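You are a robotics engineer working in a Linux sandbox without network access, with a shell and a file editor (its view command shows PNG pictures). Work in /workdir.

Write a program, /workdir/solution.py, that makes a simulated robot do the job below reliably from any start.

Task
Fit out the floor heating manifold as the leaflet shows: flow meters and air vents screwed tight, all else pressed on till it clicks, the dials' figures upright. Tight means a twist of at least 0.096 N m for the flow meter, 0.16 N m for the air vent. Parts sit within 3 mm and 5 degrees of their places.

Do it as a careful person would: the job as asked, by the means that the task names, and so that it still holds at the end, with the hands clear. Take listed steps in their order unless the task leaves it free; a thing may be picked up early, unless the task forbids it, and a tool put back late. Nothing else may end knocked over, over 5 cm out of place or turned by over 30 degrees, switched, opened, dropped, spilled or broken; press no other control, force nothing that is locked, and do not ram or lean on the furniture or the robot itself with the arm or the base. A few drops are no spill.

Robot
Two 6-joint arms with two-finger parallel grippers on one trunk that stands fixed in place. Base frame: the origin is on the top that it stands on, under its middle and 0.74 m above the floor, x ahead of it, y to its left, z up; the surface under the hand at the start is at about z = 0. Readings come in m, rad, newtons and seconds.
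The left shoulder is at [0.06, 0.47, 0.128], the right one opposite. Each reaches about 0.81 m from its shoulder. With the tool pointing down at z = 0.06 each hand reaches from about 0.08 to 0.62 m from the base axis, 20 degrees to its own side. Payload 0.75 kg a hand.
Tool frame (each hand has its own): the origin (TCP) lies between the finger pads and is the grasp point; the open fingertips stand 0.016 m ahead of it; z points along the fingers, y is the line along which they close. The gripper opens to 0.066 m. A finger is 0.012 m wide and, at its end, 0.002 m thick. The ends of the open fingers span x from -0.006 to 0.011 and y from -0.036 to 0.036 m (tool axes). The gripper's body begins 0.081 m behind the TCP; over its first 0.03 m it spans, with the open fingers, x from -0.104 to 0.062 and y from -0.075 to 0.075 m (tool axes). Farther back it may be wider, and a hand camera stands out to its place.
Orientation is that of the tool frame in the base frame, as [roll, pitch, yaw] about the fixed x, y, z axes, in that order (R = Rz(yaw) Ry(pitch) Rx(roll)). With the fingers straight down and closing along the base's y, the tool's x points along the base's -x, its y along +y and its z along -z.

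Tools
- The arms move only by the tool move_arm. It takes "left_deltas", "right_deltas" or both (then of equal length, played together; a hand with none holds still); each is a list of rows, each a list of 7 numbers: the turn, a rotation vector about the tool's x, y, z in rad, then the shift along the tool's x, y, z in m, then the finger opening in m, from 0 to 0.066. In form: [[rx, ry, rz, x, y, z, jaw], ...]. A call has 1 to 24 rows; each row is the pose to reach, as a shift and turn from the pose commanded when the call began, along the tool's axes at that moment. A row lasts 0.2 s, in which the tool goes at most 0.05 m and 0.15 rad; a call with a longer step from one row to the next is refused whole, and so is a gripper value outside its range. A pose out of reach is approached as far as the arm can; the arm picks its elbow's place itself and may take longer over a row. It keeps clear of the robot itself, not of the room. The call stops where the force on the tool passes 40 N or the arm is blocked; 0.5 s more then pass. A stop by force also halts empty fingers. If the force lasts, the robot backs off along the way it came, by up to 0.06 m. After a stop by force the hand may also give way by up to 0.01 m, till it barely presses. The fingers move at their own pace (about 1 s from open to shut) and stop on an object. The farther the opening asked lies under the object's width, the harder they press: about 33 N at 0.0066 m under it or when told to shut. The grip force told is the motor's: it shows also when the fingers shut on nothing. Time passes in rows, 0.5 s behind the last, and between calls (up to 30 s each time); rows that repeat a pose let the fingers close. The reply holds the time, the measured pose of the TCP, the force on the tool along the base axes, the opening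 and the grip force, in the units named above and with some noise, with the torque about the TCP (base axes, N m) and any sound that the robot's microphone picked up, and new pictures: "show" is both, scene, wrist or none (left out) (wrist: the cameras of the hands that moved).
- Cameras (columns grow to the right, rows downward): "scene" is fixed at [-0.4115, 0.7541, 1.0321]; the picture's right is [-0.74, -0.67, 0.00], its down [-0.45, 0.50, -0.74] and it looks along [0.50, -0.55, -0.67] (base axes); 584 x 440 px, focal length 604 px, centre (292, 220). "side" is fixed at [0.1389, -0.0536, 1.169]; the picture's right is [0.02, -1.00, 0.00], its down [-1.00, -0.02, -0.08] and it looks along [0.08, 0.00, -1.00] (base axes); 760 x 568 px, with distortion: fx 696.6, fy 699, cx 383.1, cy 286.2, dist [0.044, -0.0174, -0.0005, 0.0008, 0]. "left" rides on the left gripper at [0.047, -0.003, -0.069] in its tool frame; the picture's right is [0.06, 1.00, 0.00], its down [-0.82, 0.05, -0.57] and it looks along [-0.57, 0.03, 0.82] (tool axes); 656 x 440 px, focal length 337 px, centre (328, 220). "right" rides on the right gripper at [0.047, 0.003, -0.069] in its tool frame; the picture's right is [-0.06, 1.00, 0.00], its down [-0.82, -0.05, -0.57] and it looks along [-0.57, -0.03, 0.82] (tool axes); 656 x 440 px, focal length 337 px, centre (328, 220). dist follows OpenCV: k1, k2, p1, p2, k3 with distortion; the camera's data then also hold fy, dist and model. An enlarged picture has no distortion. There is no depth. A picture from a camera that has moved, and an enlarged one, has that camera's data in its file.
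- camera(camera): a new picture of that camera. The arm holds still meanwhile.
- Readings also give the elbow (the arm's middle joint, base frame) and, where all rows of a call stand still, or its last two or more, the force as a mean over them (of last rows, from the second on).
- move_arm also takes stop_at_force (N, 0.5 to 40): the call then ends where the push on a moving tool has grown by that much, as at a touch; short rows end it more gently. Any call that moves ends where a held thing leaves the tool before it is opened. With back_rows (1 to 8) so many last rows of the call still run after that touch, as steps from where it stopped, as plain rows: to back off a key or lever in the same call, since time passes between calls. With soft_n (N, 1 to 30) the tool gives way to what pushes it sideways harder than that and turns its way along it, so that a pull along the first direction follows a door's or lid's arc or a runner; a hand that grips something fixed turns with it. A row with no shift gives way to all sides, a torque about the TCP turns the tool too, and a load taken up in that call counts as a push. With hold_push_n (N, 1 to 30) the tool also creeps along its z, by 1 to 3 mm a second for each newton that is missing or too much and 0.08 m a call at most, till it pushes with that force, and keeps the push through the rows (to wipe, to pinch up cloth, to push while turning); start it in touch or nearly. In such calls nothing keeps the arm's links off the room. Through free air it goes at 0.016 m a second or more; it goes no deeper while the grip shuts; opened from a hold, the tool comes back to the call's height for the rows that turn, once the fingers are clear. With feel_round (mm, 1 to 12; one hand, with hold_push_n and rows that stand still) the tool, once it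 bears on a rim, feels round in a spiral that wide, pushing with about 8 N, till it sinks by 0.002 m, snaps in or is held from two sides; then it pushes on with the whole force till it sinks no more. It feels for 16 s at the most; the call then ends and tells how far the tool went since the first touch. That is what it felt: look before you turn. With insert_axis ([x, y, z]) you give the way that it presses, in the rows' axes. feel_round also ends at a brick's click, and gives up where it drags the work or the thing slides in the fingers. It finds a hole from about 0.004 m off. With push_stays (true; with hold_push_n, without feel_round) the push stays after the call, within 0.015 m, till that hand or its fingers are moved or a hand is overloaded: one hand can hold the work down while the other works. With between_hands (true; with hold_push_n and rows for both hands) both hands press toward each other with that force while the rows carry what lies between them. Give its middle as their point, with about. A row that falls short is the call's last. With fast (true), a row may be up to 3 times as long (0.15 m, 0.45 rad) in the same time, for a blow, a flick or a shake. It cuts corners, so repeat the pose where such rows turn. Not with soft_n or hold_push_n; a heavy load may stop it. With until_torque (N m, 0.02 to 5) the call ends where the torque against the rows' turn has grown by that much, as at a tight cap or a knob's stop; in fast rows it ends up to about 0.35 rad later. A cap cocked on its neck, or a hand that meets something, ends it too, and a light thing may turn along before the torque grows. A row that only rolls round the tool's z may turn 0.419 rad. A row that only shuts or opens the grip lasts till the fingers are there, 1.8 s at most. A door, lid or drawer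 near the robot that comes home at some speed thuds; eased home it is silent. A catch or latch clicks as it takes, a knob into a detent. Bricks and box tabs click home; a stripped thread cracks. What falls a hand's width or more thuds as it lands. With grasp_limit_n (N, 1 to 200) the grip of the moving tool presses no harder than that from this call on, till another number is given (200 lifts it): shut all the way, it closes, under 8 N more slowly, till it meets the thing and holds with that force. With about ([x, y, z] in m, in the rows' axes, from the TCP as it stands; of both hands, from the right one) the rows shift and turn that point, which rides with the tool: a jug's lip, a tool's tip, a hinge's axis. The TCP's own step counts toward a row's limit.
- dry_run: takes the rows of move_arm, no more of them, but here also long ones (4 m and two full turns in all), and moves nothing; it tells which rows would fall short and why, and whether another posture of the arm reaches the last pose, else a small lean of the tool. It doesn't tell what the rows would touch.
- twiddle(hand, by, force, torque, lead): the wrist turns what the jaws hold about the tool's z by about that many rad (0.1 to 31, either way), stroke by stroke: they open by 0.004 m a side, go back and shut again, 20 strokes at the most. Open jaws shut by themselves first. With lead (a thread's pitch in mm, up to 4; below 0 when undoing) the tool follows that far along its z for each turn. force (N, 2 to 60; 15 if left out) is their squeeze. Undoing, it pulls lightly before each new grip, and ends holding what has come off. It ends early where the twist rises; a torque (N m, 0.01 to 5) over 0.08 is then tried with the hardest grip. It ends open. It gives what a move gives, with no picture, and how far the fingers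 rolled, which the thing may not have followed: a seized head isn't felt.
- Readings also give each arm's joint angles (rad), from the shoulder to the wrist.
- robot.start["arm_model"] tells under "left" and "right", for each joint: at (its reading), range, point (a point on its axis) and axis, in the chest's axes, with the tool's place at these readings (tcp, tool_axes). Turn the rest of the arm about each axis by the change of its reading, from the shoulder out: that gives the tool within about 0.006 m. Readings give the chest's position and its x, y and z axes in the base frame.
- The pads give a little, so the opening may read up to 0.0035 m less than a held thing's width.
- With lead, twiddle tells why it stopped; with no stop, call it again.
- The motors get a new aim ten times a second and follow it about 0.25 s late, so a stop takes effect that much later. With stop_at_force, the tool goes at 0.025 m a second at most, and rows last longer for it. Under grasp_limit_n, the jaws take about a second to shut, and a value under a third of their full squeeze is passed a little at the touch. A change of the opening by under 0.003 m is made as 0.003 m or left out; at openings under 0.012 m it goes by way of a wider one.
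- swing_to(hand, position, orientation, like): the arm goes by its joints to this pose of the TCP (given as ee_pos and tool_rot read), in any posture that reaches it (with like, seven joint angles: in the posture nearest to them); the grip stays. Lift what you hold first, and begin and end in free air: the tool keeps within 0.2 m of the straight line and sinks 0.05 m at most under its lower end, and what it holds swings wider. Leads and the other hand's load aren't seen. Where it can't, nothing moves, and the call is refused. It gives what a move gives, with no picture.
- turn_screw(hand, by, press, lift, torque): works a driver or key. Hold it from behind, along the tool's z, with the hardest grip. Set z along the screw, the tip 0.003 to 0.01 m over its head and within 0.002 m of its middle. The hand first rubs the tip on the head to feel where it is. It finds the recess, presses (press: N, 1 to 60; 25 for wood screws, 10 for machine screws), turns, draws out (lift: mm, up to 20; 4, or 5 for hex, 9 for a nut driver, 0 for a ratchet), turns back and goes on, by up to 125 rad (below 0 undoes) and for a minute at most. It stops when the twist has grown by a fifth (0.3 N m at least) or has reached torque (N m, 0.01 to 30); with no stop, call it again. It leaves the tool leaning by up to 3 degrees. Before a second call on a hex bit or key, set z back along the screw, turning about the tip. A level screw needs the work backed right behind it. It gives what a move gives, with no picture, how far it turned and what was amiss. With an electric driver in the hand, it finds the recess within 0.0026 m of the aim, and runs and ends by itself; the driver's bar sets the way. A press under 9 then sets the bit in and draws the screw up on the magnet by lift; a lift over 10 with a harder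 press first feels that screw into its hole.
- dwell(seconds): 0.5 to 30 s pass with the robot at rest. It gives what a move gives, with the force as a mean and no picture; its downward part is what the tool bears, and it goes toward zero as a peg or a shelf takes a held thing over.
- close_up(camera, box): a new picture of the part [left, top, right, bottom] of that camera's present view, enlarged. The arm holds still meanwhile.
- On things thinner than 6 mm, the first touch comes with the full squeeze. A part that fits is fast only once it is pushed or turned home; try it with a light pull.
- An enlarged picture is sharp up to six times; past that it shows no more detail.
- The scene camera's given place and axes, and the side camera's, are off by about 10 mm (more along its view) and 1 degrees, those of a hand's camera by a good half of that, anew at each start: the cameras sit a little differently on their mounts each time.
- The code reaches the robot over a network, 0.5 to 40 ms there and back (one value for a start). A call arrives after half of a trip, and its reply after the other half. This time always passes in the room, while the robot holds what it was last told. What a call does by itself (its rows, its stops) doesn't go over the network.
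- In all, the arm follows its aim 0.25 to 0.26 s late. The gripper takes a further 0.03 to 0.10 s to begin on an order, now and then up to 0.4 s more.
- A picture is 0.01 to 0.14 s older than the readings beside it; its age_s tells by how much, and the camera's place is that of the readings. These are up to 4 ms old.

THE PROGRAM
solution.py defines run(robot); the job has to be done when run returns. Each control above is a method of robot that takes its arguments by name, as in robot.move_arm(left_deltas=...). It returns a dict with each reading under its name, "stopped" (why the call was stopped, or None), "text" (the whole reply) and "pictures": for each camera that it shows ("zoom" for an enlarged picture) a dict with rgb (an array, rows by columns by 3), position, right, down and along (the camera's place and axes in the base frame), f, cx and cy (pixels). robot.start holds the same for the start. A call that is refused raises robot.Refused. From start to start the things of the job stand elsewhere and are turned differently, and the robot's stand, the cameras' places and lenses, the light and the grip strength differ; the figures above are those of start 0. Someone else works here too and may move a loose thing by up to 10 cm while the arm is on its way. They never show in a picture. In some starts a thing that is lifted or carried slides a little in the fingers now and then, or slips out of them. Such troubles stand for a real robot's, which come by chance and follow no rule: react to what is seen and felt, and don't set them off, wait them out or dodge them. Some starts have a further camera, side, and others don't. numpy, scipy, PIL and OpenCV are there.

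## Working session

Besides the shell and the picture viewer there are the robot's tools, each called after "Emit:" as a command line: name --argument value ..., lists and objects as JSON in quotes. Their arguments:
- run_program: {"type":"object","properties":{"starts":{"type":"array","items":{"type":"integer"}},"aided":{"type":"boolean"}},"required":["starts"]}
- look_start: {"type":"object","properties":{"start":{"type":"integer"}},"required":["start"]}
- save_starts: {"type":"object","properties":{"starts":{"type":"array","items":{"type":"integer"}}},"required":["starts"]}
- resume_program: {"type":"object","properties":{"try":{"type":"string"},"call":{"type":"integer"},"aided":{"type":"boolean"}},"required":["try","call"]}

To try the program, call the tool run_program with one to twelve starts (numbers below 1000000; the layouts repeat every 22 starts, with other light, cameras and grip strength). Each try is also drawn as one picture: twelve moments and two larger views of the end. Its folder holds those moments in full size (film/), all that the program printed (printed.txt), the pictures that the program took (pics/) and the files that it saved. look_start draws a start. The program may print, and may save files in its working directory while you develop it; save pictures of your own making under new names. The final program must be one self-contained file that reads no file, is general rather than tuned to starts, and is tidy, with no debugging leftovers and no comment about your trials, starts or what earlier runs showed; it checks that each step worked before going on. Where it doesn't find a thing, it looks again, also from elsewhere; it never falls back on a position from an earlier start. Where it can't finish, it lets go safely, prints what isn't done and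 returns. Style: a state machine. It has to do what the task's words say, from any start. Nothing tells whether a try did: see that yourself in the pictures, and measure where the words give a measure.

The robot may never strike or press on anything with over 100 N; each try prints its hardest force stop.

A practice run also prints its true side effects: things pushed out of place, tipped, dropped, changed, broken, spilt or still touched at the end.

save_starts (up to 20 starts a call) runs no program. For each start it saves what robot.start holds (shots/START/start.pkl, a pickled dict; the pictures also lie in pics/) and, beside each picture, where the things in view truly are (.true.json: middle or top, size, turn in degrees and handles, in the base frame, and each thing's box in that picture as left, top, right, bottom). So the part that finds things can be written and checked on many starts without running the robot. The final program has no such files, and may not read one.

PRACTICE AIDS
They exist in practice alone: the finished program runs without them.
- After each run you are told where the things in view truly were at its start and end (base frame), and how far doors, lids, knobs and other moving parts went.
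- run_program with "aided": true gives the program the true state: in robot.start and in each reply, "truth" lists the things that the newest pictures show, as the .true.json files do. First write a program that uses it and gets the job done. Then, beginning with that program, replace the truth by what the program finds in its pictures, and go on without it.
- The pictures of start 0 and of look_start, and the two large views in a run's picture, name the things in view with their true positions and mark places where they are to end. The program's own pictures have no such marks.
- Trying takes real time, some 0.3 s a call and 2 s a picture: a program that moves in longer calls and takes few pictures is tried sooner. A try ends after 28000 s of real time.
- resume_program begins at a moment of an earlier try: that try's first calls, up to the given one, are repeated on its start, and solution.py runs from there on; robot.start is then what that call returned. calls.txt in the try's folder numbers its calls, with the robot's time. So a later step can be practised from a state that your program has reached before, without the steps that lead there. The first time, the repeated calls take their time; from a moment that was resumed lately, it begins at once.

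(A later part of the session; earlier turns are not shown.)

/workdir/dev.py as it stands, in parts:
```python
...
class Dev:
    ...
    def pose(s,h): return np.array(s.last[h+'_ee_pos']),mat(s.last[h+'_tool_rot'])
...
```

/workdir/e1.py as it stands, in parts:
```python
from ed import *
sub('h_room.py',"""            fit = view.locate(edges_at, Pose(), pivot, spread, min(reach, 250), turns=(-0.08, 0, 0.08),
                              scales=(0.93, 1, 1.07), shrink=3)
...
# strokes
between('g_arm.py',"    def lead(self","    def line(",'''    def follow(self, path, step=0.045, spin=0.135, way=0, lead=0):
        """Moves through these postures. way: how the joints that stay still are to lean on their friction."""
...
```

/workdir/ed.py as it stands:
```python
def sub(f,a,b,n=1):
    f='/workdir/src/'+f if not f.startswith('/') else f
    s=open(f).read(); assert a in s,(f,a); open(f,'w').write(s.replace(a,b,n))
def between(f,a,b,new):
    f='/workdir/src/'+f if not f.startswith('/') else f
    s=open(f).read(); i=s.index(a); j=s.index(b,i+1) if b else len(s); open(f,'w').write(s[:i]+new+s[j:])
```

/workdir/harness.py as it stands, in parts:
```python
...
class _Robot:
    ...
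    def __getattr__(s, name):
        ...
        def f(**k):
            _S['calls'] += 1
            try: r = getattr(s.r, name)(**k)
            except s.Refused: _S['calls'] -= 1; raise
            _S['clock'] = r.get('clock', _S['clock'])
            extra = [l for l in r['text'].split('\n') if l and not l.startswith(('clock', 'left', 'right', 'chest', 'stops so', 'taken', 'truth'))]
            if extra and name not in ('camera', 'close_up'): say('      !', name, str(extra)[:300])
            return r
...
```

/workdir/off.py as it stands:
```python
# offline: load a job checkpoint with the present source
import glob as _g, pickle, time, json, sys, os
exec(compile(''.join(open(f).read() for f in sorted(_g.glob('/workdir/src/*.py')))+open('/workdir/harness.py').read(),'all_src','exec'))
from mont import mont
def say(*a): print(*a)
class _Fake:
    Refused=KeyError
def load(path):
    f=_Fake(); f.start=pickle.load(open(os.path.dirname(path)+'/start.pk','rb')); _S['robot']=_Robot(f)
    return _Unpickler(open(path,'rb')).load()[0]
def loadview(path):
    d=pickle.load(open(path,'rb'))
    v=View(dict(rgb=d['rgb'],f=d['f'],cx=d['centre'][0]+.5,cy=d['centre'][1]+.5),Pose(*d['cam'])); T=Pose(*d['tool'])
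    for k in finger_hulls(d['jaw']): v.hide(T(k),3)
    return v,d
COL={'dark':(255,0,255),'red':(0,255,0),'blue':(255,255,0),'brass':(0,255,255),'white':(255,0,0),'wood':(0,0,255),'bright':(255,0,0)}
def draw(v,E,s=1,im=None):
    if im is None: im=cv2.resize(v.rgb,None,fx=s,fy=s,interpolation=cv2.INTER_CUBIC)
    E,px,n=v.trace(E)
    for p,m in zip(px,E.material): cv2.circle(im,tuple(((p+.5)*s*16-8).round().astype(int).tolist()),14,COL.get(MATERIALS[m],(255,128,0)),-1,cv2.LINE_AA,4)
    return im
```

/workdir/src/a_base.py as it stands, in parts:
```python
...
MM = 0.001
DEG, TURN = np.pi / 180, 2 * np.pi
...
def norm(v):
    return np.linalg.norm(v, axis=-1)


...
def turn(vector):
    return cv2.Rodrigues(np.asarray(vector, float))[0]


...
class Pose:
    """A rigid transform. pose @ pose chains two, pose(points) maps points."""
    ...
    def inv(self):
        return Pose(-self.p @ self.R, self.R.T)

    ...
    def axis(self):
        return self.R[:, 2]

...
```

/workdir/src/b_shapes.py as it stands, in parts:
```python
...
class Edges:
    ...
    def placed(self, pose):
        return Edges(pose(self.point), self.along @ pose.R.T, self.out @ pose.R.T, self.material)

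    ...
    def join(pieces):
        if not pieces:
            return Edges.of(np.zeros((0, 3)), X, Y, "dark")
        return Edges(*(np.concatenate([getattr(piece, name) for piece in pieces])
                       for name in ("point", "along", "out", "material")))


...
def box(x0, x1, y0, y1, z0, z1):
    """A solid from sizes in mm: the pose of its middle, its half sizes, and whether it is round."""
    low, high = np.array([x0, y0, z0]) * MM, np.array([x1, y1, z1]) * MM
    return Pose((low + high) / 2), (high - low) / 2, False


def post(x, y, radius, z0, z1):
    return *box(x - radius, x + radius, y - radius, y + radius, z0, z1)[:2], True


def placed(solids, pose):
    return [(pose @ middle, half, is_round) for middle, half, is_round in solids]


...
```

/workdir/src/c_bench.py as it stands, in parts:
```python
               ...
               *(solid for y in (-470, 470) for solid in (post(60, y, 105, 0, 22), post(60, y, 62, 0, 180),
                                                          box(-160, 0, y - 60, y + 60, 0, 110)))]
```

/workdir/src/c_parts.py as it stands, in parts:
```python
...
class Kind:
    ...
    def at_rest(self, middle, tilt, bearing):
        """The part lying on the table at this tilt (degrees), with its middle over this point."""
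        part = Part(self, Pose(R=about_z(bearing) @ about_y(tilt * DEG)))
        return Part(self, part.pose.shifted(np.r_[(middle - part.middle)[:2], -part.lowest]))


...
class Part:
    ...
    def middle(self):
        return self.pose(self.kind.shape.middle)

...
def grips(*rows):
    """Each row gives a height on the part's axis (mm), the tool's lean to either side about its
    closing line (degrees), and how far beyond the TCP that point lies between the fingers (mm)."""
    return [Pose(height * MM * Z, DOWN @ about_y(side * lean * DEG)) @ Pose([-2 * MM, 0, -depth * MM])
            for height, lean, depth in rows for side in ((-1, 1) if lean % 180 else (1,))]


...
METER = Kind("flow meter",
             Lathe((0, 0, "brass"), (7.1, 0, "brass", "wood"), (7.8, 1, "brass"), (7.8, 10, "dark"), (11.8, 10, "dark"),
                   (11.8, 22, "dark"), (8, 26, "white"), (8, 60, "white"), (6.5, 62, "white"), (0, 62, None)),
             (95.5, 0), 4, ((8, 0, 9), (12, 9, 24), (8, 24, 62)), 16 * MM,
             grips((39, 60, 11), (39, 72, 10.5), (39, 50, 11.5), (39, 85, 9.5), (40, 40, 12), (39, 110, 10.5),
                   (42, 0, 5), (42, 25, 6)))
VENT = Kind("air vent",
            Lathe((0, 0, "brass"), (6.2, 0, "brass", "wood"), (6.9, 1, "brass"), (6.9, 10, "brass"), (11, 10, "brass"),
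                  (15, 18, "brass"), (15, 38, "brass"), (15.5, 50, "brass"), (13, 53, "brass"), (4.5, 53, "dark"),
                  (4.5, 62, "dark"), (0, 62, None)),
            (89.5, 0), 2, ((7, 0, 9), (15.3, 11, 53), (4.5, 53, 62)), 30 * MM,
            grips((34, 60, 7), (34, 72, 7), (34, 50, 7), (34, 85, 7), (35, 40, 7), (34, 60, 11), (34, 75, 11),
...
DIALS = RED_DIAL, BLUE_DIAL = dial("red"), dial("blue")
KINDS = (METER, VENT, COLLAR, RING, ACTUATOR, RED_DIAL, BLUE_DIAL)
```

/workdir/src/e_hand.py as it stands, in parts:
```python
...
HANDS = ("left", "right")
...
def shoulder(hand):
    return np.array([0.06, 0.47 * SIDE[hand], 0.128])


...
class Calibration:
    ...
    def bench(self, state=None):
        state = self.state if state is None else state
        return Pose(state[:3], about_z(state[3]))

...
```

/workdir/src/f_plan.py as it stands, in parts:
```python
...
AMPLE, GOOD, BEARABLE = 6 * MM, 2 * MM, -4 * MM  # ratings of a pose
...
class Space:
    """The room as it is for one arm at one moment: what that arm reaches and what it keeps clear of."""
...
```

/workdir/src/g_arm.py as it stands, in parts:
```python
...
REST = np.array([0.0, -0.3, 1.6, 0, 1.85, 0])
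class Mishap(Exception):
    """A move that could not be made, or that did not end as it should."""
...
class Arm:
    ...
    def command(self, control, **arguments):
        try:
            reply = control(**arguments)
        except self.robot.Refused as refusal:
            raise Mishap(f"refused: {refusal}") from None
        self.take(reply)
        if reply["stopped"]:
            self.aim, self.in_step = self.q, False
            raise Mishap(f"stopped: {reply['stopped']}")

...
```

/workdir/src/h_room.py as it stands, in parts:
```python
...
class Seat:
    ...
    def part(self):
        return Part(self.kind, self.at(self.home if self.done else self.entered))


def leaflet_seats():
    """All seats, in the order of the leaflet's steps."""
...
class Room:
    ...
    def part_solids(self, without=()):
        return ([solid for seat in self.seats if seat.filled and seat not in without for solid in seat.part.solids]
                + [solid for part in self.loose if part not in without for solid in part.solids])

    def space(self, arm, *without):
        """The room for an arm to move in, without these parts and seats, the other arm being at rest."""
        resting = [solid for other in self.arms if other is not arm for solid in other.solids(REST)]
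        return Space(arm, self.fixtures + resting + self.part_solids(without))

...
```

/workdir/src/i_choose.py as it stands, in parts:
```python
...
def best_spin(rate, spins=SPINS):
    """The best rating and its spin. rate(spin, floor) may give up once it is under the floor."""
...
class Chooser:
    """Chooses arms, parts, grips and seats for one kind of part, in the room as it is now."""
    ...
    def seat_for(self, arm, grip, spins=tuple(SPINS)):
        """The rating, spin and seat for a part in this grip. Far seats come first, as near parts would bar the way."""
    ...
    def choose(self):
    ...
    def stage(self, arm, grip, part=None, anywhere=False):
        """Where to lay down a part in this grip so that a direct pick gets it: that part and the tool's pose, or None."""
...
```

View /workdir/v/a.png

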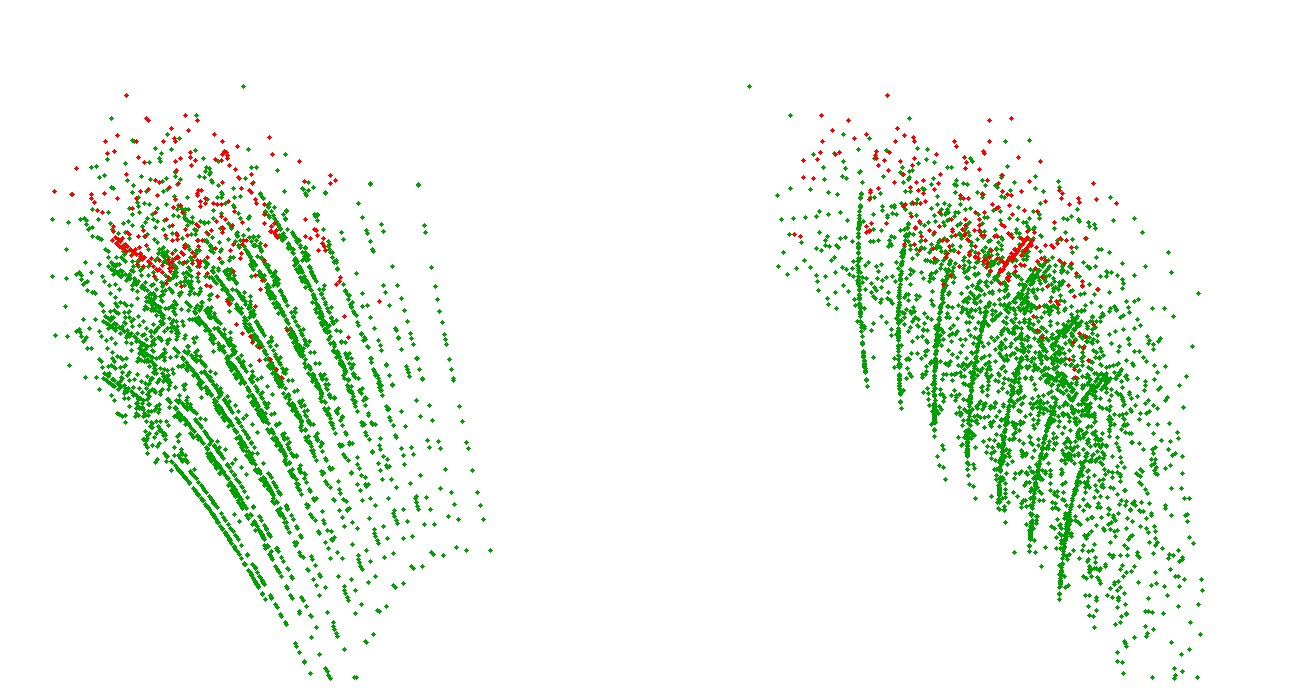

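```bash
cd /workdir; cat src/d_xfind.py
```

```text
# ---------------------------------------------------------------- finding loose parts

# For each material, the mean and the spread of red over green, blue over green and brightness,
# all as logarithms and against the colour of the table ("bright").
COLOURS = np.array([
    [(-0.03, 0.07, -1.10), (0.055, 0.07, 0.38)],
    [(0.80, -0.06, -0.90), (0.24, 0.12, 0.50)],
    [(-0.45, 0.50, -0.30), (0.18, 0.18, 0.45)],
    [(0.20, -0.65, -0.45), (0.12, 0.22, 0.50)],
    [(-0.03, 0.085, 0.15), (0.04, 0.035, 0.30)],
    [(0.08, -0.17, 0.15), (0.055, 0.08, 0.25)],
    [(0.00, -0.01, -0.10), (0.025, 0.025, 0.28)]], np.float32)
DARK, WHITE, WOOD, TABLE = map(MATERIALS.index, ("dark", "white", "wood", "bright"))
TOPS = ((0.0, None), (BOARD_TOP * MM, Solids(BENCH_SOLIDS[:1])), (BLOCK_TOP * MM, Solids(BENCH_SOLIDS[1:2])))


def well_seen(points, eye):
    distance = norm(points - eye)
    return (distance < 0.5) & (eye[2] - points[..., 2] > 0.5 * distance)


def best_of(parts):
    return max(filter(None, parts), key=lambda part: part.merit, default=None)


class Finder:
    """Finds loose parts in one view: by their colours first, and then by their edges."""

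    def __init__(self, view, standing, on_table):
        """standing: the solids that are no loose parts. on_table(points): whether they lie where parts can be."""
        self.view, self.eye, self.standing = view, view.camera.p, Solids(standing)
        hand = view.hidden.copy()
        for hull in self.standing.hulls()[2:] + BENCH_CAPS:
            view.hide(hull, 3)
        self.blocked = view.hidden > 0
        for hull in self.standing.hulls()[:2]:
            view.hide(hull, 1)
        bare, view.hidden = view.hidden == 0, hand
        pixels = np.stack(np.meshgrid(*map(np.arange, view.size)), -1)[::4, ::4]
        points = view.on_level(pixels, 0)
        ground = cv2.resize((on_table(points) & well_seen(points, self.eye)).astype(np.uint8), view.size) > 0
        smooth = cv2.GaussianBlur(view.rgb.astype(np.float32), (0, 0), 0.8)
        table = bare & ground if (bare & ground).sum() > 5000 else hand == 0
        logs = np.log((smooth + 8) / (np.median(smooth[table][::7], 0) + 8))
        colour = logs @ np.float32([[1, 0, 1 / 3], [-1, -1, 1 / 3], [0, 1, 1 / 3]])
        odds = np.array([(1 + (((colour - mean) / spread) ** 2).sum(2) / 6) ** -4.5 / spread.prod() ** 0.7
                         for mean, spread in COLOURS])
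        self.odds = odds / odds.sum(0)
        self.odds[DARK] += self.odds[WHITE] * np.clip(0.7 - 4 * colour[..., 2], 0, 1)  # gloss on black
        self.seeds = (self.odds[WOOD] + self.odds[TABLE] < 0.3) & ground & ~self.blocked

    def edges_of(self, kind):
        def edges_at(pose):
            edges = kind.shape.edges(pose, self.eye)
            return edges[~self.standing.covers(edges.point, self.eye)]
        return edges_at

    def colour_match(self, part):
        """The share of the part that is in sight, and the share of that which has the part's colours."""
        points, materials, areas = part.kind.shape.seen_dots(part.pose, self.eye)
        pixels = self.view.project(points)
        seen = self.view.shows(pixels) & ~self.standing.covers(points, self.eye)
        odds = self.view.at(self.odds.transpose(1, 2, 0), pixels)[np.arange(len(points)), materials]
        return (areas * seen).sum() / (areas.sum() + 1e-9), (areas * seen * odds).sum() / ((areas * seen).sum() + 1e-9)

    def dropped(self, part, level):
        """The part slid along the line of sight till it lies on this level."""
        ray = part.middle - self.eye
        return Part(part.kind, part.pose.shifted(ray * (level - part.lowest) / ray[2]))

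    def refine(self, part, least_in_sight=0.35):
        """The part moved onto its edges, or None where it is not seen."""
        tips = part.propped or part.kind in DIALS and 0.1 < part.tilt < 1.2
        tipping = unit(np.cross(Z, part.pose.axis)) * tips
        spread = np.c_[np.diag([0.02, 0.02, 0.12, 4 * MM, 4 * MM, 1.5 * MM]), np.r_[0.1 * tipping, 0, 0, 0]]
        fit = self.view.fit(self.edges_of(part.kind), part.pose, part.middle, spread, (6, 6, 3) if tips else (6, 3))
        found = Part(part.kind, fit.pose)
        in_sight, match = self.colour_match(found)
        if in_sight < least_in_sight or match < 0.5 or fit.share < 0.45 or match + fit.share < 1.2:
            return None
        spin = part.pose.twist_to(fit.pose)[:3]
        pose = part.pose.turned(spin @ tipping * tipping, part.middle).turned(spin[2] * Z, part.middle)
        found = self.dropped(Part(part.kind, pose.shifted(found.middle - part.middle)), part.lowest)
        found.doubt = norm(found.middle - self.eye) ** 2 * 0.05 / in_sight ** 2
        if part.propped and part.kind not in DIALS and not -5 * MM < self.room_round(found) < 4 * MM:
            return None
        found.merit = match * fit.share * in_sight ** 0.3 * found.likelihood
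        found.dbg = (match, fit.share, in_sight)
        return found

    def room_round(self, part):
        return self.standing.gaps(part.pose(part.kind.shape.dots[0][::3])).min()

    def again(self, part):
        """The part, if it is still about where it was."""
        reach = (10 * MM + part.doubt) * self.view.f / norm(part.middle - self.eye)
        found = [self.refine(part)]
        if not found[0] or found[0].merit < 0.6:
            for points, pixels in self.view.search(self.edges_of(part.kind)(part.pose), reach, keep=2):
                before, after = (self.view.on_level(where.mean(0), part.middle[2])
                                 for where in (self.view.project(points), pixels))
                found.append(self.refine(Part(part.kind, part.pose.shifted(after - before))))
        return best_of(found)

    def claim(self, part):
        """Takes the part's pixels out of the search."""
        outline = cv2.convexHull(self.view.project(part.pose(part.kind.shape.hull)).round().astype(np.int32))
        mask = cv2.fillConvexPoly(np.zeros(self.seeds.shape, np.uint8), outline, 1)
        self.blocked |= mask > 0
        self.seeds &= cv2.dilate(mask, np.ones((7, 7))) == 0

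    def guesses(self, seed, kinds):
        """The kinds and poses that best explain the colours round a pixel."""
        view, margin = self.view, 200
        evidence = np.where(self.blocked, 0, 1.7 * self.odds[:WOOD] - 0.7 + 0.5 * self.odds[WOOD])
        evidence = np.pad(evidence, ((0, 0), (margin, margin), (margin, margin)))
        steps = np.arange(-27, 28, 3) * MM
        shifts = np.array([(x, y, 0) for x in steps for y in steps if math.hypot(x, y) < 28 * MM])
        odds, guesses = self.odds[:WOOD, seed[1], seed[0]], []
        for kind in kinds:
            if odds[kind.shape.dots[2]].max() < 0.5 * odds.max():
                continue
            for tilt in kind.rests:
                middle = view.on_level(seed, kind.at_rest(Z, tilt, 0).middle[2])
                slides = np.rint(view.project(middle + shifts) - view.project(middle)).astype(int)
                best = (0, kind, None)
                for bearing in np.arange(0, 180 if kind.two_way else 360, 18 if tilt % 180 else 360) * DEG:
                    pose = kind.at_rest(middle, tilt, bearing).pose
                    points, materials, areas = kind.shape.seen_dots(pose, self.eye, 2)
                    pixels = np.rint(view.project(points)).astype(int) + slides[:, None] + margin
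                    pixels = np.clip(pixels, 0, view.size + 2 * margin - 1)
                    scores = evidence[materials, pixels[..., 1], pixels[..., 0]] @ areas
                    if scores.max() > best[0]:
                        best = (scores.max(), kind, pose.shifted(shifts[scores.argmax()]))
                guesses.append(best)
        guesses.sort(key=lambda guess: -guess[0])
        return [Part(kind, pose) for score, kind, pose in guesses[:4] if score > max(3, 0.55 * guesses[0][0])]

    def lies(self, part):
        """The ways for a part to lie that seem much the same to the camera: on any top, or propped on its edge."""
        for level, top in TOPS:
            there = self.dropped(part, level)
            carried = top is None or top.gaps(there.middle[None] * (1, 1, 0)).min() < 0
            if carried and self.room_round(there) > -6 * MM:
                yield there
        if part.kind in (METER, VENT) and part.tilt > 1 and self.room_round(part) < -2 * MM:
            tipping = unit(np.cross(Z, part.pose.axis))
            for angle in np.outer(np.arange(8, 37, 4), (-1, 1)).ravel() * DEG:
                there = self.dropped(Part(part.kind, part.pose.turned(angle * tipping, part.middle)), 0)
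                if self.room_round(there) > -2 * MM:
                    yield there
                    break

    def new_parts(self, kinds):
        """The parts of these kinds among the pixels not yet claimed."""
        parts = []
        for _ in range(24):
            thick = cv2.GaussianBlur(self.seeds.astype(np.float32), (0, 0), 3) * self.seeds
            seed = np.array(np.unravel_index(thick.argmax(), thick.shape))[::-1]
            if thick.max() < 0.4:
                break
            found = best_of(self.refine(there, 0.5) for guess in self.guesses(seed, kinds) for there in self.lies(guess))
            found = found if found and found.merit > 0.42 else None
            if found:
                parts.append(found)
                self.claim(found)
            radius = (4 if found else 14) * MM * self.view.f / norm(self.view.on_level(seed, 0.02) - self.eye)
            self.seeds &= cv2.circle(np.ones(thick.shape, np.uint8), seed.tolist(), int(radius) + 1, 0, -1) > 0
        return parts


def find_leaflet(views):
    """The leaflet's pose, as the one at which its border is most clearly brighter inside than outside."""
    def votes(poses):
        total = np.zeros(len(poses))
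        sides = [np.array([pose(LEAFLET_BORDER.point + side * LEAFLET_BORDER.out) for pose in poses]) for side in (-gap, gap)]
        for view in views:
            hand = view.hidden.copy()
            for hull in BENCH.hulls():
                view.hide(hull, 2)
            inside, outside = (view.project(side) for side in sides)
            grey = cv2.GaussianBlur(view.smooth[..., 2], (0, 0), 1.0)
            step = np.clip(view.at(grey, inside) - view.at(grey, outside), -0.12, 0.12) - 0.03
            total += (step * view.shows(inside) * view.shows(outside)).sum(1)
            view.hidden = hand
        return total

    best, span = np.array([0.24, 0, 0]), np.array([0.09, 0.1, 10 * DEG])
    for counts, gap in (((21, 23, 11), 7 * MM), ((9, 9, 9), 3 * MM)):
        grid = np.stack(np.meshgrid(*map(np.linspace, best - span, best + span, counts)), -1).reshape(-1, 3)
        scores = votes([Pose([x, y, 0], about_z(angle)) for x, y, angle in grid])
        best, span = grid[scores.argmax()], 2.4 * span / (np.array(counts) - 1)
    return Pose([*best[:2], 0], about_z(best[2])), scores.max()


def read_dial(view, pose):
    """A dial's pose, turned about its axis till its x is the top of its figures, or None if they are not clear.

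    Its face has a tick every 15 degrees up to 120 either side of the top, and a figure or the unit every 60.
    """
    angles = np.arange(360) * DEG
    radial = np.c_[np.cos(angles), np.sin(angles), 0 * angles]

    def ink(inner, outer):
        pixels = view.project(pose(np.linspace(inner, outer, 9)[:, None, None] * MM * radial + 30 * MM * Z))
        red = cv2.remap(view.smooth[..., 0], pixels.astype(np.float32), None, cv2.INTER_LINEAR).mean(0)
        shown = view.shows(pixels).all(0)
        return -np.log(red + 0.01), shown

    def match(values, shown, pattern, width):
        def circular(a, b):
            return np.fft.irfft(np.fft.rfft(a) * np.conj(np.fft.rfft(b)), 360)
        window = np.exp(-0.5 * (wrap(angles) / width) ** 2)
        ripple = (values - circular(values * shown, window) / (circular(shown, window) + 1e-6)) * shown
        return circular(ripple, pattern) / (norm(ripple) * np.sqrt(circular(shown, pattern ** 2).clip(1)) + 1e-9)

    ticks = match(*ink(13.6, 15.4), np.cos(24 * angles) * np.sign(126 * DEG - np.abs(wrap(angles))), 8 * DEG)
    figures = match(*ink(7.5, 12), np.cos(6 * angles), 30 * DEG)
    scores = ticks + 0.5 * figures
    best = scores.argmax()
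    rival = scores[np.abs(wrap(angles - angles[best])) > 10 * DEG].max()
    if ticks[best] < 0.35 or scores[best] - rival < 0.08:
        return None
    before, here, after = ticks[np.arange(best - 1, best + 2) % 360]
    return pose @ Pose(R=about_z((best + np.clip(0.5 * (before - after) / min(before - 2 * here + after, -1e-6), -1, 1)) * DEG))
```

```bash
cd /workdir; grep -v "look\|scan\|PLAN\|turn \|held" runs/022_start94/dev.txt | cut -c1-150 | awk '/sink/{n++; if(n>3) next} !/sink/{n=0} {print}' | head -90
```

```text
0 #0 LOCATE 
22 #16   pick ('right', 'flow meter [-166.  179.   11.] tilt 96 d6.3', 'lean 85', 'spin 180', 'score 5.2')
22 #16 APPROACH 
46 #19 GRASP 
50 #23       line z 19.9 [-0.   0.5 -0.7] F [1.1 1.7 1.8]
52 #26 CARRY 
60 #29 INSERT flow meter 3
67 #38       sink off [3.2 3.8] rim +0.0 depth 0.4 at [3.3 3.7] F [ 0.2 -0.4  5.1]
74 #45       sink off [0. 0.] rim -0.4 depth 4.3 at [-1.2  0.9] F [ 0.6 -0.5  8.6]
74 #45 RELEASE 
76 #49     seated flow meter 3 True 0.74 139 [ 0.1 -0.4 -0.  -0.5  0.5  4.6]
76 #49 SCREW flow meter 3
76 #49     strokes left lean 0 angle 0
76 #49     strokes right lean 0 angle 330
82 #51     seated flow meter 3 True 0.93 133 [ 0.3 -0.9 -0.  -0.7 -0.4  2.1]
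129 #86     seated flow meter 3 True 0.89 112 [-1.2 -0.3 -0.  -0.2  0.6 -3.3]
129 #86   pick ('left', 'flow meter [162. 365.  11.] tilt 96 d19.3', 'lean 40', 'spin 180', 'score 2.8')
129 #86 APPROACH 
135 #89 GRASP 
137 #92   pick ('left', 'flow meter [-85. 210.  11.] tilt 96 d7.0', 'lean -60', 'spin 0', 'score -0.5')
137 #92 APPROACH 
142 #94 GRASP 
146 #98       line z 18.0 [-1.5 -0.5  1.1] F [-3.5  5.4  3.9]
148 #101 CARRY 
154 #103 INSERT flow meter 2
159 #110       sink off [4.9 0.9] rim +0.0 depth -0.7 at [ 5.5 -0.4] F [-0.2  0.5  5.8]
167 #118       sink off [0. 0.] rim +0.7 depth 0.8 at [ 0.8 -1.8] F [ 0.7 -0.7  4.9]
172 #123       sink off [-0.2  1.3] rim +0.7 depth 0.5 at [0.7 0.4] F [-0.4  1.1  3.6]
220 #171 INSERT flow meter 2
223 #175       sink off [4.9 0.9] rim +0.0 depth -0.6 at [ 5.6 -0.7] F [ 0.8 -0.8  7.5]
228 #182       sink off [0. 0.] rim +0.6 depth 0.6 at [ 1.  -0.5] F [ 0.7 -1.2  2.7]
234 #187       sink off [-0.2  1.3] rim +0.6 depth 0.5 at [ 0.7 -0.4] F [ 1.3 -0.7  4.8]
282 #238 SET_DOWN 
291 #243       line z 23.1 [ 0.4 -0.2 -0.7] F [0.1 0.  0.2]
294 #247   pick ('left', 'flow meter [-231.  127.   11.] tilt 96 d1.1', 'lean 40', 'spin 180', 'score 3.7')
294 #247 APPROACH 
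299 #249 GRASP 
303 #254       line z 18.6 [ 0.  -1.4  1.5] F [-0.3  3.9  2. ]
305 #257 CARRY 
312 #260 INSERT flow meter 2
319 #269       sink off [-3.8 -3.2] rim +0.0 depth -0.9 at [-2.3 -5.3] F [ 2.9 -4.1  6. ]
325 #276       sink off [ 0. -0.] rim +0.9 depth 0.6 at [ 0.3 -0.7] F [ 2.2 -3.6  1.1]
332 #284       sink off [ 0.8 -1. ] rim +0.9 depth 1.5 at [ 1.4 -2.7] F [-0.5 -1.9  8.3]
340 #293 RELEASE 
342 #297     seated flow meter 2 True 0.99 135 [ 0.6  0.4  0.   0.4 -0.8  2.2]
342 #297 SCREW flow meter 2
342 #297     strokes left lean 42 angle 30
342 #297     strokes right lean 0 angle 330
350 #300     seated flow meter 2 True 0.90 134 [ 0.3 -0.8 -0.  -0.7 -0.5  2. ]
398 #335     seated flow meter 2 True 0.86 110 [-1.2 -0.4  0.  -0.2  0.7 -3.3]
398 #335   pick ('right', 'locking collar [-169.   38.    8.] tilt 0 d5.5', 'lean -0', 'spin 70', 'score 5.0')
398 #335 APPROACH 
401 #337 GRASP 
405 #341       line z 18.0 [ 0.6  1.  -0.3] F [-0.1  1.5  1.8]
407 #344 CARRY 
410 #346 INSERT locking collar 2
421 #358       sink off [-0.  0.] rim +0.0 depth 9.9 at [-0.3  0.1] F [-0.2 -0.2  4.1]
421 #358 PRESS 
422 #359       press 14 z 114.5 [ 0.   0.   0.1  0.2  0.2 -0.7] F [ 0.5  0.8 10.9]
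423 #360       ! move_arm ['heard: snap']
423 #360       press 26 z 113.8 [-0.1 -0.   0.2 -0.3 -0.1 -1. ] F [ 2.9  3.7 16.6]
423 #360 RELEASE 
426 #364     seated locking collar 2 True 0.84 102 [-3.   2.8 -0.  -0.8 -0.7  0.4]
426 #364   pick ('right', 'locking collar [ 228. -306.    8.] tilt 0 d8.6', 'lean -0', 'spin 0', 'score 4.9')
426 #364 APPROACH 
430 #366 GRASP 
432 #369   pick None
432 #369 SEARCH 
437 #372   pick None
437 #372 SEARCH 
440 #375   pick ('right', 'locking collar [ 113. -458.    8.] tilt 0 d10.1', 'lean -0', 'spin 350', 'score 5.0')
440 #375 APPROACH 
442 #377 GRASP 
446 #381       line z 18.0 [0.3 0.3 0.2] F [ 0.9 -0.5  2.3]
448 #384 CARRY 
```

```bash
cd /workdir; python3 - <<'E'
from ed import *
sub('c_bench.py','''box(-160, 0, y - 60, y + 60, 0, 110)))]
''','''box(-160, 0, y - 60, y + 60, 0, 110)))]
# The robot does not let a hand into these zones round its own body.
KEEP_OUT = [*placed([post(0, 0, 66, 0, 900)], Pose(0.06 * Z, turn(-30 * DEG * Y))),
            *(post(60, y, *sizes) for y in (-470, 470) for sizes in ((147, 0, 64), (122, 0, 102)))]
''')
sub('h_room.py','''        return Space(arm, self.fixtures + resting + self.part_solids(without))''','''        return Space(arm, self.fixtures + placed(KEEP_OUT, self.calibration.bench().inv) + resting + self.part_solids(without))''')
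sub('g_arm.py','''        if reply["stopped"]:
            self.aim, self.in_step = self.q, False
            raise Mishap(f"stopped: {reply['stopped']}")''','''        if reply["stopped"] or "out of reach" in reply["text"]:
            self.aim, self.in_step = self.q, False
            raise Mishap(f"stopped: {reply['stopped']}" if reply["stopped"] else "a pose is out of reach")''')
sub('../harness.py',"extra = [l for l in r['text'].split('\\n') if l and not l.startswith(('clock', 'left', 'right', 'chest', 'stops so', 'taken', 'truth'))]","extra = [l for l in r['text'].split('\\n') if l and not l.startswith(('clock', 'left_', 'right_', 'left joints allow', 'right joints allow', 'chest', 'stops so', 'taken', 'truth'))]")
E
cat > t49.py <<'E'
exec(open('off.py').read())
def say(*a): pass
W={int(f.split('start')[1].split('/')[0]):f for f in sorted(_g.glob('runs/0*/world.pk'))}
def world(s):
    job=load(W[s]); room=job.room; room.seats=leaflet_seats()
    keep=[]
    for k in KINDS: keep+=sorted((p for p in room.loose if p.kind is k),key=lambda p:-p.merit)[:k.count]
    room.loose=keep
    for a in room.arms: a.q=REST.copy()
    return job
def lean(g): return np.arctan2(-g.axis[0],-g.axis[2])/DEG
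if __name__=='__main__':
  for s in map(int,sys.argv[1:]):
    job=world(s); room=job.room; out=[]; t0=time.time()
    for kind in dict.fromkeys(t.kind for t in room.seats):
        while any(p.kind is kind for p in room.loose):
            C=Chooser(room,kind); p=C.choose()
            if not p:
                out+=['%s NONE %s t%.0f'%(kind.name[-6:],(q.middle*1e3).round().astype(int),q.tilt/DEG) for q in room.loose if q.kind is kind]
                room.loose=[q for q in room.loose if q.kind is not kind]; break
            sc,spin,seat=C.seat_for(p.arm,p.grip)
            relay=seat is None
            if relay or p.score<0: out.append('%s %s%.1f %s t%.0f %s l%.0f'%(kind.name[-6:],'relay ' if relay else '',p.score*1e3,(p.part.middle*1e3).round().astype(int),p.part.tilt/DEG,p.arm.hand[0],lean(p.grip)))
            if relay:
                laid,_=C.stage(p.arm,p.grip,p.part); room.loose.remove(p.part); room.loose.append(laid)
                if len(out)>14: break
            else: room.loose.remove(p.part); seat.filled=seat.done=True
        for t in room.seats:
            if t.kind is kind and not t.filled: t.filled=t.done=True; out.append('-'+kind.name[-6:])
    print(s,'%.0fs'%(time.time()-t0),' | '.join(out),flush=True)
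E
(python3 t49.py 0 1 2 3 4 5 6 7 8 9 10 > a1.txt & python3 t49.py 11 12 13 14 15 16 17 18 19 20 21 > a2.txt; wait); cat a1.txt a2.txt | sed 's/  */ /g'
```

```text
0 3s meter -4.0 [-62 208 11] t96 l l-72 | collar -3.7 [-243 -304 8] t0 r l30 | r vent -3.9 [ 32 213 15] t90 l l75 | r ring NONE [ -65 -500 6] t0 | -r ring
1 2s meter relay 2.8 [-176 374 11] t96 l l-110 | r vent NONE [331 684 15] t90 | -r vent
2 2s meter -2.6 [173 279 11] t96 l l-72 | r vent relay 4.1 [227 344 15] t90 l l-85
3 3s meter relay 2.7 [-131 61 11] t96 l l-110 | meter relay 3.3 [216 237 11] t96 l l-110 | meter relay 3.0 [191 126 11] t96 l l-110 | collar relay 6.0 [ 145 -209 8] t0 r l-0 | r vent NONE [-102 370 15] t90 | -r vent
4 3s meter NONE [135 112 11] t96 | meter NONE [ 69 208 11] t96 | meter NONE [-306 296 11] t96 | - meter | - meter | - meter | collar -2.1 [130 3 16] t90 l l60 | collar NONE [-108 -490 8] t0 | -collar | r vent -3.6 [-116 112 15] t90 l l-75 | r ring NONE [123 71 18] t90 | r ring NONE [184 62 18] t90 | r ring NONE [160 68 18] t90 | -r ring | -r ring | -r ring | tuator relay 3.3 [ 328 -306 26] t180 r l-135 | -tuator
5 2s meter relay 5.9 [223 376 11] t96 l l-110 | r vent relay 3.2 [188 274 15] t90 l l-72 | r vent -2.7 [-125 357 15] t90 l l-75
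6 3s meter relay -3.7 [136 -30 11] t96 r l-110 | r vent relay 5.9 [168 178 15] t90 l l-110 | tuator -3.0 [-181 -447 26] t0 r l15 | e dial NONE [101 147 15] t0 | -e dial
7 4s meter relay 2.8 [-137 33 11] t96 r l-110 | meter relay 5.4 [176 204 11] t96 l l-110 | meter relay 0.9 [-130 268 11] t96 l l-110 | r vent -2.5 [-71 214 17] t81 l l-75 | r vent NONE [ -7 214 15] t90 | -r vent | r ring NONE [-159 -342 6] t0 | -r ring
8 2s meter relay 1.8 [-129 330 11] t96 l l-110 | meter NONE [ 60 229 11] t96 | - meter | - meter | collar NONE [ 31 151 34] t90 | -collar | r vent relay 2.4 [119 382 15] t90 l l-110 | -r ring
9 1s meter relay 5.6 [-133 106 11] t96 r l-110 | r vent relay 3.5 [ 2 394 15] t90 l l-60 | -r ring | -r ring
10 2s meter -3.8 [169 85 11] t96 l l60 | tuator relay 3.3 [ 308 -379 26] t180 r l-135 | e dial -3.1 [119 159 15] t0 l l-15
11 2s meter relay 6.0 [-147 136 11] t96 l l-110 | r vent relay 0.4 [129 158 15] t90 l l-85 | r vent NONE [ 99 218 15] t90 | -r vent | -r ring
12 4s meter relay 2.7 [127 67 11] t96 l l-110 | meter relay -3.8 [ 54 209 11] t96 l l110 | meter NONE [-153 339 11] t96 | - meter | collar relay 5.9 [ 178 -220 8] t0 r l-0 | r vent relay 5.5 [139 180 15] t90 l l-110 | tuator NONE [-122 -447 26] t0 | -tuator
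13 1s r vent relay 4.2 [-174 356 15] t90 l l-110 | -r ring
14 2s meter NONE [-18 224 11] t96 | - meter | r vent relay 3.6 [-141 305 15] t90 l l-60
15 3s meter relay 5.6 [-144 3 11] t96 r l-110 | meter relay -2.4 [110 187 11] t96 l l-110 | r vent relay 5.4 [166 414 15] t90 l l-60
16 2s meter NONE [111 188 11] t96 | meter NONE [118 -44 11] t96 | - meter | - meter | r ring -2.2 [-191 -297 6] t0 r l15 | r ring NONE [-104 -464 18] t90 | -r ring
17 4s meter relay 2.4 [181 291 11] t96 l l-110 | meter relay 5.6 [144 178 11] t96 l l-110 | meter -2.3 [-36 218 11] t96 l l-85 | meter NONE [-115 377 11] t96 | - meter | collar relay 6.0 [ 157 -185 8] t0 r l-0 | r ring NONE [-354 -45 18] t90 | -r ring | tuator NONE [-124 -467 26] t0 | -tuator
18 3s meter -0.5 [-73 216 11] t96 r l-85 | meter NONE [-177 150 11] t96 | - meter | r vent relay 4.0 [ 7 391 15] t90 l l-72 | r ring NONE [ -85 -326 6] t0 | -r ring
19 2s r vent NONE [-26 213 15] t90 | -r vent | e dial NONE [117 94 15] t0 | -e dial
20 2s meter NONE [183 165 11] t96 | meter NONE [ 67 224 11] t96 | - meter | - meter | collar NONE [-160 -376 8] t0 | -collar | r vent relay 3.4 [-18 397 15] t90 l l-72
21 3s meter relay 0.3 [-128 269 11] t96 l l110 | meter NONE [ 88 218 11] t96 | - meter | r vent NONE [-10 219 15] t90 | -r vent
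```

```bash
cd /workdir; cat > t50.py <<'E'
exec(open('t49.py').read().split("if __name__")[0])
# worlds with true poses for listed kinds
def truth(s):
    T={}
    for f in _g.glob('shots/%d/pics/*.true.json'%s):
        for t in json.load(open(f))['things']: T[(t['name'],tuple(t['centre']))]=t
    return list(T.values())
if __name__=='__main__':
  for s in range(22):
    job=world(s); room=job.room; Bi=room.calibration.bench().inv; o=[]
    for t in truth(s):
        k=next((k for k in KINDS if k.name==t['name']),None)
        if not k: continue
        c=Bi(t['centre']); p=min((p for p in room.loose if p.kind is k),key=lambda p:norm(p.middle-c))
        ax=Bi.inv.R@p.pose.axis
        if s<2 and k is METER: print(t['yaw'],t['tilt'],np.arctan2(ax[1],ax[0])/DEG,norm(p.middle-c)*1e3)
        if norm(p.middle-c)>.012: o.append('%s %s t%s'%(k.name[-6:],(c*1e3).round(),t.get('tilt')))
    print(s,len(truth(s)),(room.calibration.state[:2]*1e3).round(),'miss',o,[('%s %s t%.0f m%.2f'%(p.kind.name[:5],(p.middle[:2]*1e3).round().astype(int),p.tilt/DEG,p.merit)).replace('  ',' ') for p in room.loose if p.kind in (VENT,*DIALS)])
E
python3 t50.py | sed "s/'//g; s/  */ /g"
```

```text
111.0 96 178.93548226497415 8.53772232175911
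7.0 96 -61.803798337350536 8.643540752178627
94.0 96 164.94915321001938 6.895511878382914
-25.0 96 60.87250096611578 8.559681508201146
0 16 [258. -19.] miss [] [air v [ 32 213] t90 m1.00, air v [-12 423] t90 m1.00, red d [-198 281] t0 m1.00, blue [212 353] t0 m1.00]
27.0 96 -63.684651144180954 9.9257603946108
107.0 96 174.42523960244736 9.885327278110877
53.0 96 121.15977572586712 5.350316253207549
122.0 96 -169.3820753887722 6.8688688920136105
1 16 [353. -77.] miss [collar [ -52. -343. 8.] t0, r ring [-165. -235. 6.] t0, tuator [-103. -407. 26.] t0, collar [ 47. -264. 8.] t0, r ring [ -78. -278. 6.] t0, tuator [ 271. -373. 26.] t0, collar [175. 49. 8.] t0, r ring [178. -73. 6.] t0, tuator [ 156. -391. 26.] t0] [air v [ -3 417] t90 m1.00, air v [331 684] t90 m1.00, red d [ 80 374] t0 m1.00, blue [183 327] t0 m1.00]
2 16 [ 367. -122.] miss [] [air v [-131 295] t112 m0.88, air v [227 344] t90 m0.87, red d [-34 222] t45 m0.61, blue [175 186] t0 m0.90]
3 16 [312. 28.] miss [collar [ 82. -314. 9.] t0] [air v [157 196] t90 m1.00, air v [-102 370] t90 m1.00, red d [ 39 421] t0 m1.00, blue [137 378] t0 m1.00]
4 16 [319. 29.] miss [r ring [-156. -222. 7.] t0, collar [141. 2. 9.] t0, r ring [ 176. -220. 7.] t0, r ring [-289. -201. 7.] t0] [air v [-116 112] t90 m1.00, air v [ 85 -659] t90 m1.00, red d [162 389] t0 m1.00, blue [-259 237] t0 m1.00]
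5 16 [ 368. -119.] miss [] [air v [-125 357] t90 m0.77, air v [188 274] t90 m0.60, red d [ 91 437] t0 m0.90, blue [ 44 220] t45 m0.74]
6 16 [ 360. -122.] miss [] [air v [168 178] t90 m0.90, air v [-120 95] t90 m0.77, red d [ 16 459] t0 m0.91, blue [101 147] t0 m0.68]
7 16 [ 360. -120.] miss [] [air v [ -7 214] t90 m0.79, air v [-71 214] t81 m0.70, red d [165 117] t0 m0.95, blue [267 292] t0 m0.88]
8 16 [368. -26.] miss [collar [-251. -163. 7.] t0, tuator [-216. -315. 25.] t0, meter [ 37. 230. 10.] t96, r ring [-215. 69. 5.] t0, meter [-113. 8. 19.] t65, meter [167. 389. 10.] t96] [air v [-130 212] t90 m1.00, air v [119 382] t90 m1.00, red d [222 310] t0 m1.00, blue [172 82] t0 m1.00]
9 16 [ 368. -121.] miss [r ring [ -73. -387. 6.] t0, r ring [-140. -403. 6.] t0] [air v [ 2 394] t90 m0.94, air v [-153 313] t90 m0.78, red d [ 90 439] t0 m0.95, blue [163 370] t45 m0.90]
10 16 [ 363. -117.] miss [] [air v [-143 244] t90 m0.84, air v [131 408] t90 m0.83, red d [-187 398] t0 m0.97, blue [119 159] t0 m0.90]
11 16 [ 361. -122.] miss [r ring [-239. -215. 6.] t0, collar [ 233. -239. 8.] t0] [air v [129 158] t90 m0.80, air v [ 99 218] t90 m0.51, red d [ 2 219] t0 m0.77, blue [146 -22] t0 m0.98]
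12 16 [312. 32.] miss [] [air v [139 180] t90 m0.90, air v [-169 45] t90 m0.83, red d [ 20 442] t0 m0.69, blue [246 292] t0 m0.89]
13 16 [366. -19.] miss [r ring [ 139. -460. 6.] t0] [air v [-139 300] t90 m0.84, air v [-174 356] t90 m0.79, red d [237 353] t0 m0.97, blue [-22 206] t0 m0.97]
14 16 [ 373. -119.] miss [r ring [ 164. -360. 6.] t0, r ring [ -27. -522. 6.] t0, tuator [ 134. -480. 26.] t0, r ring [-160. -437. 6.] t0] [air v [-141 305] t90 m0.82, air v [144 78] t90 m0.56, red d [-111 141] t0 m0.91, blue [168 327] t0 m0.87]
15 16 [359. -73.] miss [] [air v [166 414] t90 m0.84, air v [-173 201] t90 m0.79, red d [-36 402] t0 m0.93, blue [ 74 414] t0 m0.91]
16 16 [268. -22.] miss [collar [ 249. -298. 7.] t0, r ring [ 222. -399. 5.] t0] [air v [-170 188] t90 m0.93, air v [144 414] t90 m0.87, red d [144 91] t0 m0.95, blue [-110 353] t5 m0.81]
17 16 [304. 28.] miss [r ring [ -84. -287. 6.] t0, tuator [-110. -465. 26.] t0, r ring [ 209. -401. 6.] t0, tuator [-179. -326. 26.] t0, collar [ 121. -293. 8.] t0, tuator [ 48. -370. 26.] t0, collar [-157. -216. 8.] t0, r ring [ 71. -449. 6.] t0, tuator [ 138. -428. 26.] t0] [air v [131 114] t90 m0.85, air v [ 61 401] t90 m0.48, red d [185 407] t0 m0.93, blue [131 27] t0 m0.96]
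18 16 [ 265. -123.] miss [r ring [ 72. -343. 7.] t0] [air v [159 394] t90 m0.89, air v [ 7 391] t90 m0.82, red d [-126 458] t0 m0.78, blue [-222 238] t0 m0.94]
19 16 [ 366. -118.] miss [] [air v [-122 137] t90 m0.84, air v [-26 213] t90 m0.51, red d [ 5 430] t0 m0.93, blue [117 94] t0 m0.91]
20 16 [ 364. -120.] miss [] [air v [-18 397] t90 m0.94, air v [-160 67] t90 m0.82, red d [148 51] t0 m0.94, blue [195 341] t0 m0.93]
21 16 [ 361. -119.] miss [] [air v [-139 117] t90 m0.81, air v [-10 219] t90 m0.80, red d [-212 110] t0 m0.97, blue [107 375] t0 m0.83]
```

```bash
cd /workdir; cat > t51.py <<'E'
exec(open('t50.py').read().split("if __name__")[0])
def clean(s):
    job=load(W[s]); room=job.room; room.seats=leaflet_seats(); Bi=room.calibration.bench().inv
    for a in room.arms: a.q=REST.copy()
    keep=[]; T=[(next(k for k in KINDS if k.name==t['name']),Bi(t['centre']),t) for t in truth(s)]
    near=lambda k,c:min((p for p in room.loose if p.kind is k),key=lambda p:norm(p.middle-c),default=None)
    off=np.median([near(k,c).middle-c for k,c,t in T if near(k,c)],0)*(1,1,0)
    for k,c,t in T:
        p=near(k,c+off)
        if p and norm(p.middle-c-off)<.016 and abs(p.tilt/DEG-t.get('tilt',0))%180<25: keep.append(p)
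        elif t.get('tilt',0)<5: keep.append(k.at_rest(c+off,0,0))
        else: print('   (lost',k.name,(c+off)*1e3,t.get('tilt'),')')
    for k in (VENT,*DIALS): keep+=[p for p in sorted((p for p in room.loose if p.kind is k and abs(p.middle[1])<.6),key=lambda p:-p.merit)[:k.count]]
    room.loose=keep; return job
def rich(kind):
    hs={METER:(39,32,47,54),VENT:(34,26,43)}.get(kind)
    if hs: rows=[(h,l,d) for d in (10,13) for h in hs for l in (90,75,105,60,120,45,135)]
    else: rows=[]
    G=grips(*rows)+kind.grips
    return [g@Pose(y*MM*Y) for y in (0,3,-3) for g in G]
if __name__=='__main__':
  for s in map(int,sys.argv[1:]):
    job=clean(s); room=job.room; t0=time.time(); out=[]
    for kind in dict.fromkeys(t.kind for t in room.seats):
        todo=[p for p in room.loose if p.kind is kind]
        while todo:
            C=Chooser(room,kind); res=[]
            for p in todo:
                best=(-1,)
                for arm in room.arms:
                    if norm(room.calibration.bench()(p.middle)-shoulder(arm.hand))>.8: continue
                    for n,g in enumerate(kind.grips+rich(kind)):
                        if best[0]>GOOD: break
                        sc,spin=best_spin(functools.partial(C.rate_pick,arm,p,g))
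                        if spin is not None and sc>best[0]: best=(sc,arm.hand[0],n,lean(g))
                res.append((best,p))
                if best[0]>GOOD: break
            best,p=max(res,key=lambda r:r[0][0]); todo.remove(p); room.loose.remove(p)
            r=min(norm((room.calibration.bench()(p.middle)-shoulder(h))[:2]) for h in HANDS)
            if best[0]<.5*MM: out.append('%s %s t%.0f b%.0f r%.0f: %s'%(kind.name[-6:],(p.middle*1e3).round().astype(int),p.tilt/DEG,np.arctan2(*p.pose.axis[1::-1])/DEG,r*1e3,'NONE' if best[0]==-1 else '%.1f %s l%.0f'%(best[0]*1e3,best[1],best[3])))
        for t in room.seats:
            if t.kind is kind: t.filled=t.done=True
    print(s,'%.0fs'%(time.time()-t0),' | '.join(out),flush=True)
E
(python3 t51.py 0 1 2 3 4 5 6 7 8 9 10 > a1.txt 2>&1 & python3 t51.py 11 12 13 14 15 16 17 18 19 20 21 > a2.txt 2>&1; wait); cat a1.txt a2.txt | sed 's/  */ /g'
```

```text
Traceback (most recent call last):
 File "/workdir/t51.py", line 1, in <module>
 exec(open('t50.py').read().split("if __name__")[0])
 ~~~~^^^^^^^^^^^^^^^^^^^^^^^^^^^^^^^^^^^^^^^^^^^^^^^
 File "<string>", line 1
 exec(open('t49.py').read().split("
 ^
SyntaxError: unterminated string literal (detected at line 1)
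Traceback (most recent call last):
 File "/workdir/t51.py", line 1, in <module>
 exec(open('t50.py').read().split("if __name__")[0])
 ~~~~^^^^^^^^^^^^^^^^^^^^^^^^^^^^^^^^^^^^^^^^^^^^^^^
 File "<string>", line 1
 exec(open('t49.py').read().split("
 ^
SyntaxError: unterminated string literal (detected at line 1)
```

```bash
cd /workdir; python3 - <<'E'
a=open('t49.py').read().split("if __name__")[0]
b=open('t50.py').read().split('\n',1)[1].split("if __name__")[0]
c=open('t51.py').read().split('\n',1)[1]
open('worlds.py','w').write(a+b+c.split("def rich")[0])
open('t51.py','w').write("exec(open('worlds.py').read())\ndef rich"+c.split("def rich")[1])
E
(python3 t51.py 0 1 2 3 4 5 6 7 8 9 10 > a1.txt 2>&1 & python3 t51.py 11 12 13 14 15 16 17 18 19 20 21 > a2.txt 2>&1; wait); cat a1.txt a2.txt | sed 's/  */ /g'
```

```text
0 13s meter [-62 208 11] t96 b178 r312: -0.5 l l90 | collar [-243 -304 8] t0 b0 r150: -3.5 r l30 | r vent [ 32 213 15] t90 b160 r358: -3.1 l l90 | r ring [ -65 -500 6] t0 b0 r146: NONE
1 1s 
2 3s 
3 2s r vent [-102 370 15] t90 b-166 r168: -2.4 l l120
4 12s meter [ 69 208 11] t96 b-1 r404: -0.8 l l-75 | meter [-306 296 11] t96 b138 r148: NONE | collar [-108 -490 8] t0 b0 r148: NONE
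5 5s 
6 2s tuator [-181 -447 26] t0 b0 r152: -3.0 r l15 | e dial [101 147 15] t0 b0 r600: NONE
7 6s r vent [-71 214 17] t81 b150 r440: -2.0 l l60 | r vent [ -7 214 15] t90 b-179 r477: -2.3 l l90 | r ring [-159 -342 6] t0 b0 r139: NONE
 (lost flow meter [ 36.1 227.8 10.3] 96 )
 (lost flow meter [-113.2 5.6 19.3] 65 )
8 2s tuator [-219 -318 26] t0 b0 r154: -1.0 r l15
9 0s 
10 1s e dial [119 159 15] t0 b0 r600: -0.7 l l-30
11 2s r vent [ 99 218 15] t90 b4 r548: -1.1 l l-90 | r ring [-243 -217 6] t0 b0 r144: NONE
12 5s meter [ 54 209 11] t96 b-179 r382: -0.3 l l105 | meter [-153 339 11] t96 b8 r140: NONE | tuator [-122 -447 26] t0 b0 r141: NONE
13 1s 
14 6s meter [-18 224 11] t96 b-0 r468: -1.2 l l-90
15 2s 
16 4s r ring [-191 -297 6] t0 b0 r153: -2.2 r l15
17 9s meter [-36 218 11] t96 b-17 r306: -0.5 l l-90 | meter [-115 377 11] t96 b-18 r144: -0.7 l l-75 | tuator [-124 -467 26] t0 b0 r124: NONE
18 10s r ring [ -85 -326 6] t0 b0 r119: NONE
19 2s r vent [-26 213 15] t90 b-164 r467: -2.6 l l90 | e dial [117 94 15] t0 b0 r615: NONE
20 5s meter [ 67 224 11] t96 b175 r521: NONE | collar [-160 -376 8] t0 b0 r147: NONE
21 8s meter [ 88 218 11] t96 b168 r537: -1.5 l l105 | r vent [-10 219 15] t90 b171 r470: -2.9 l l90
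```

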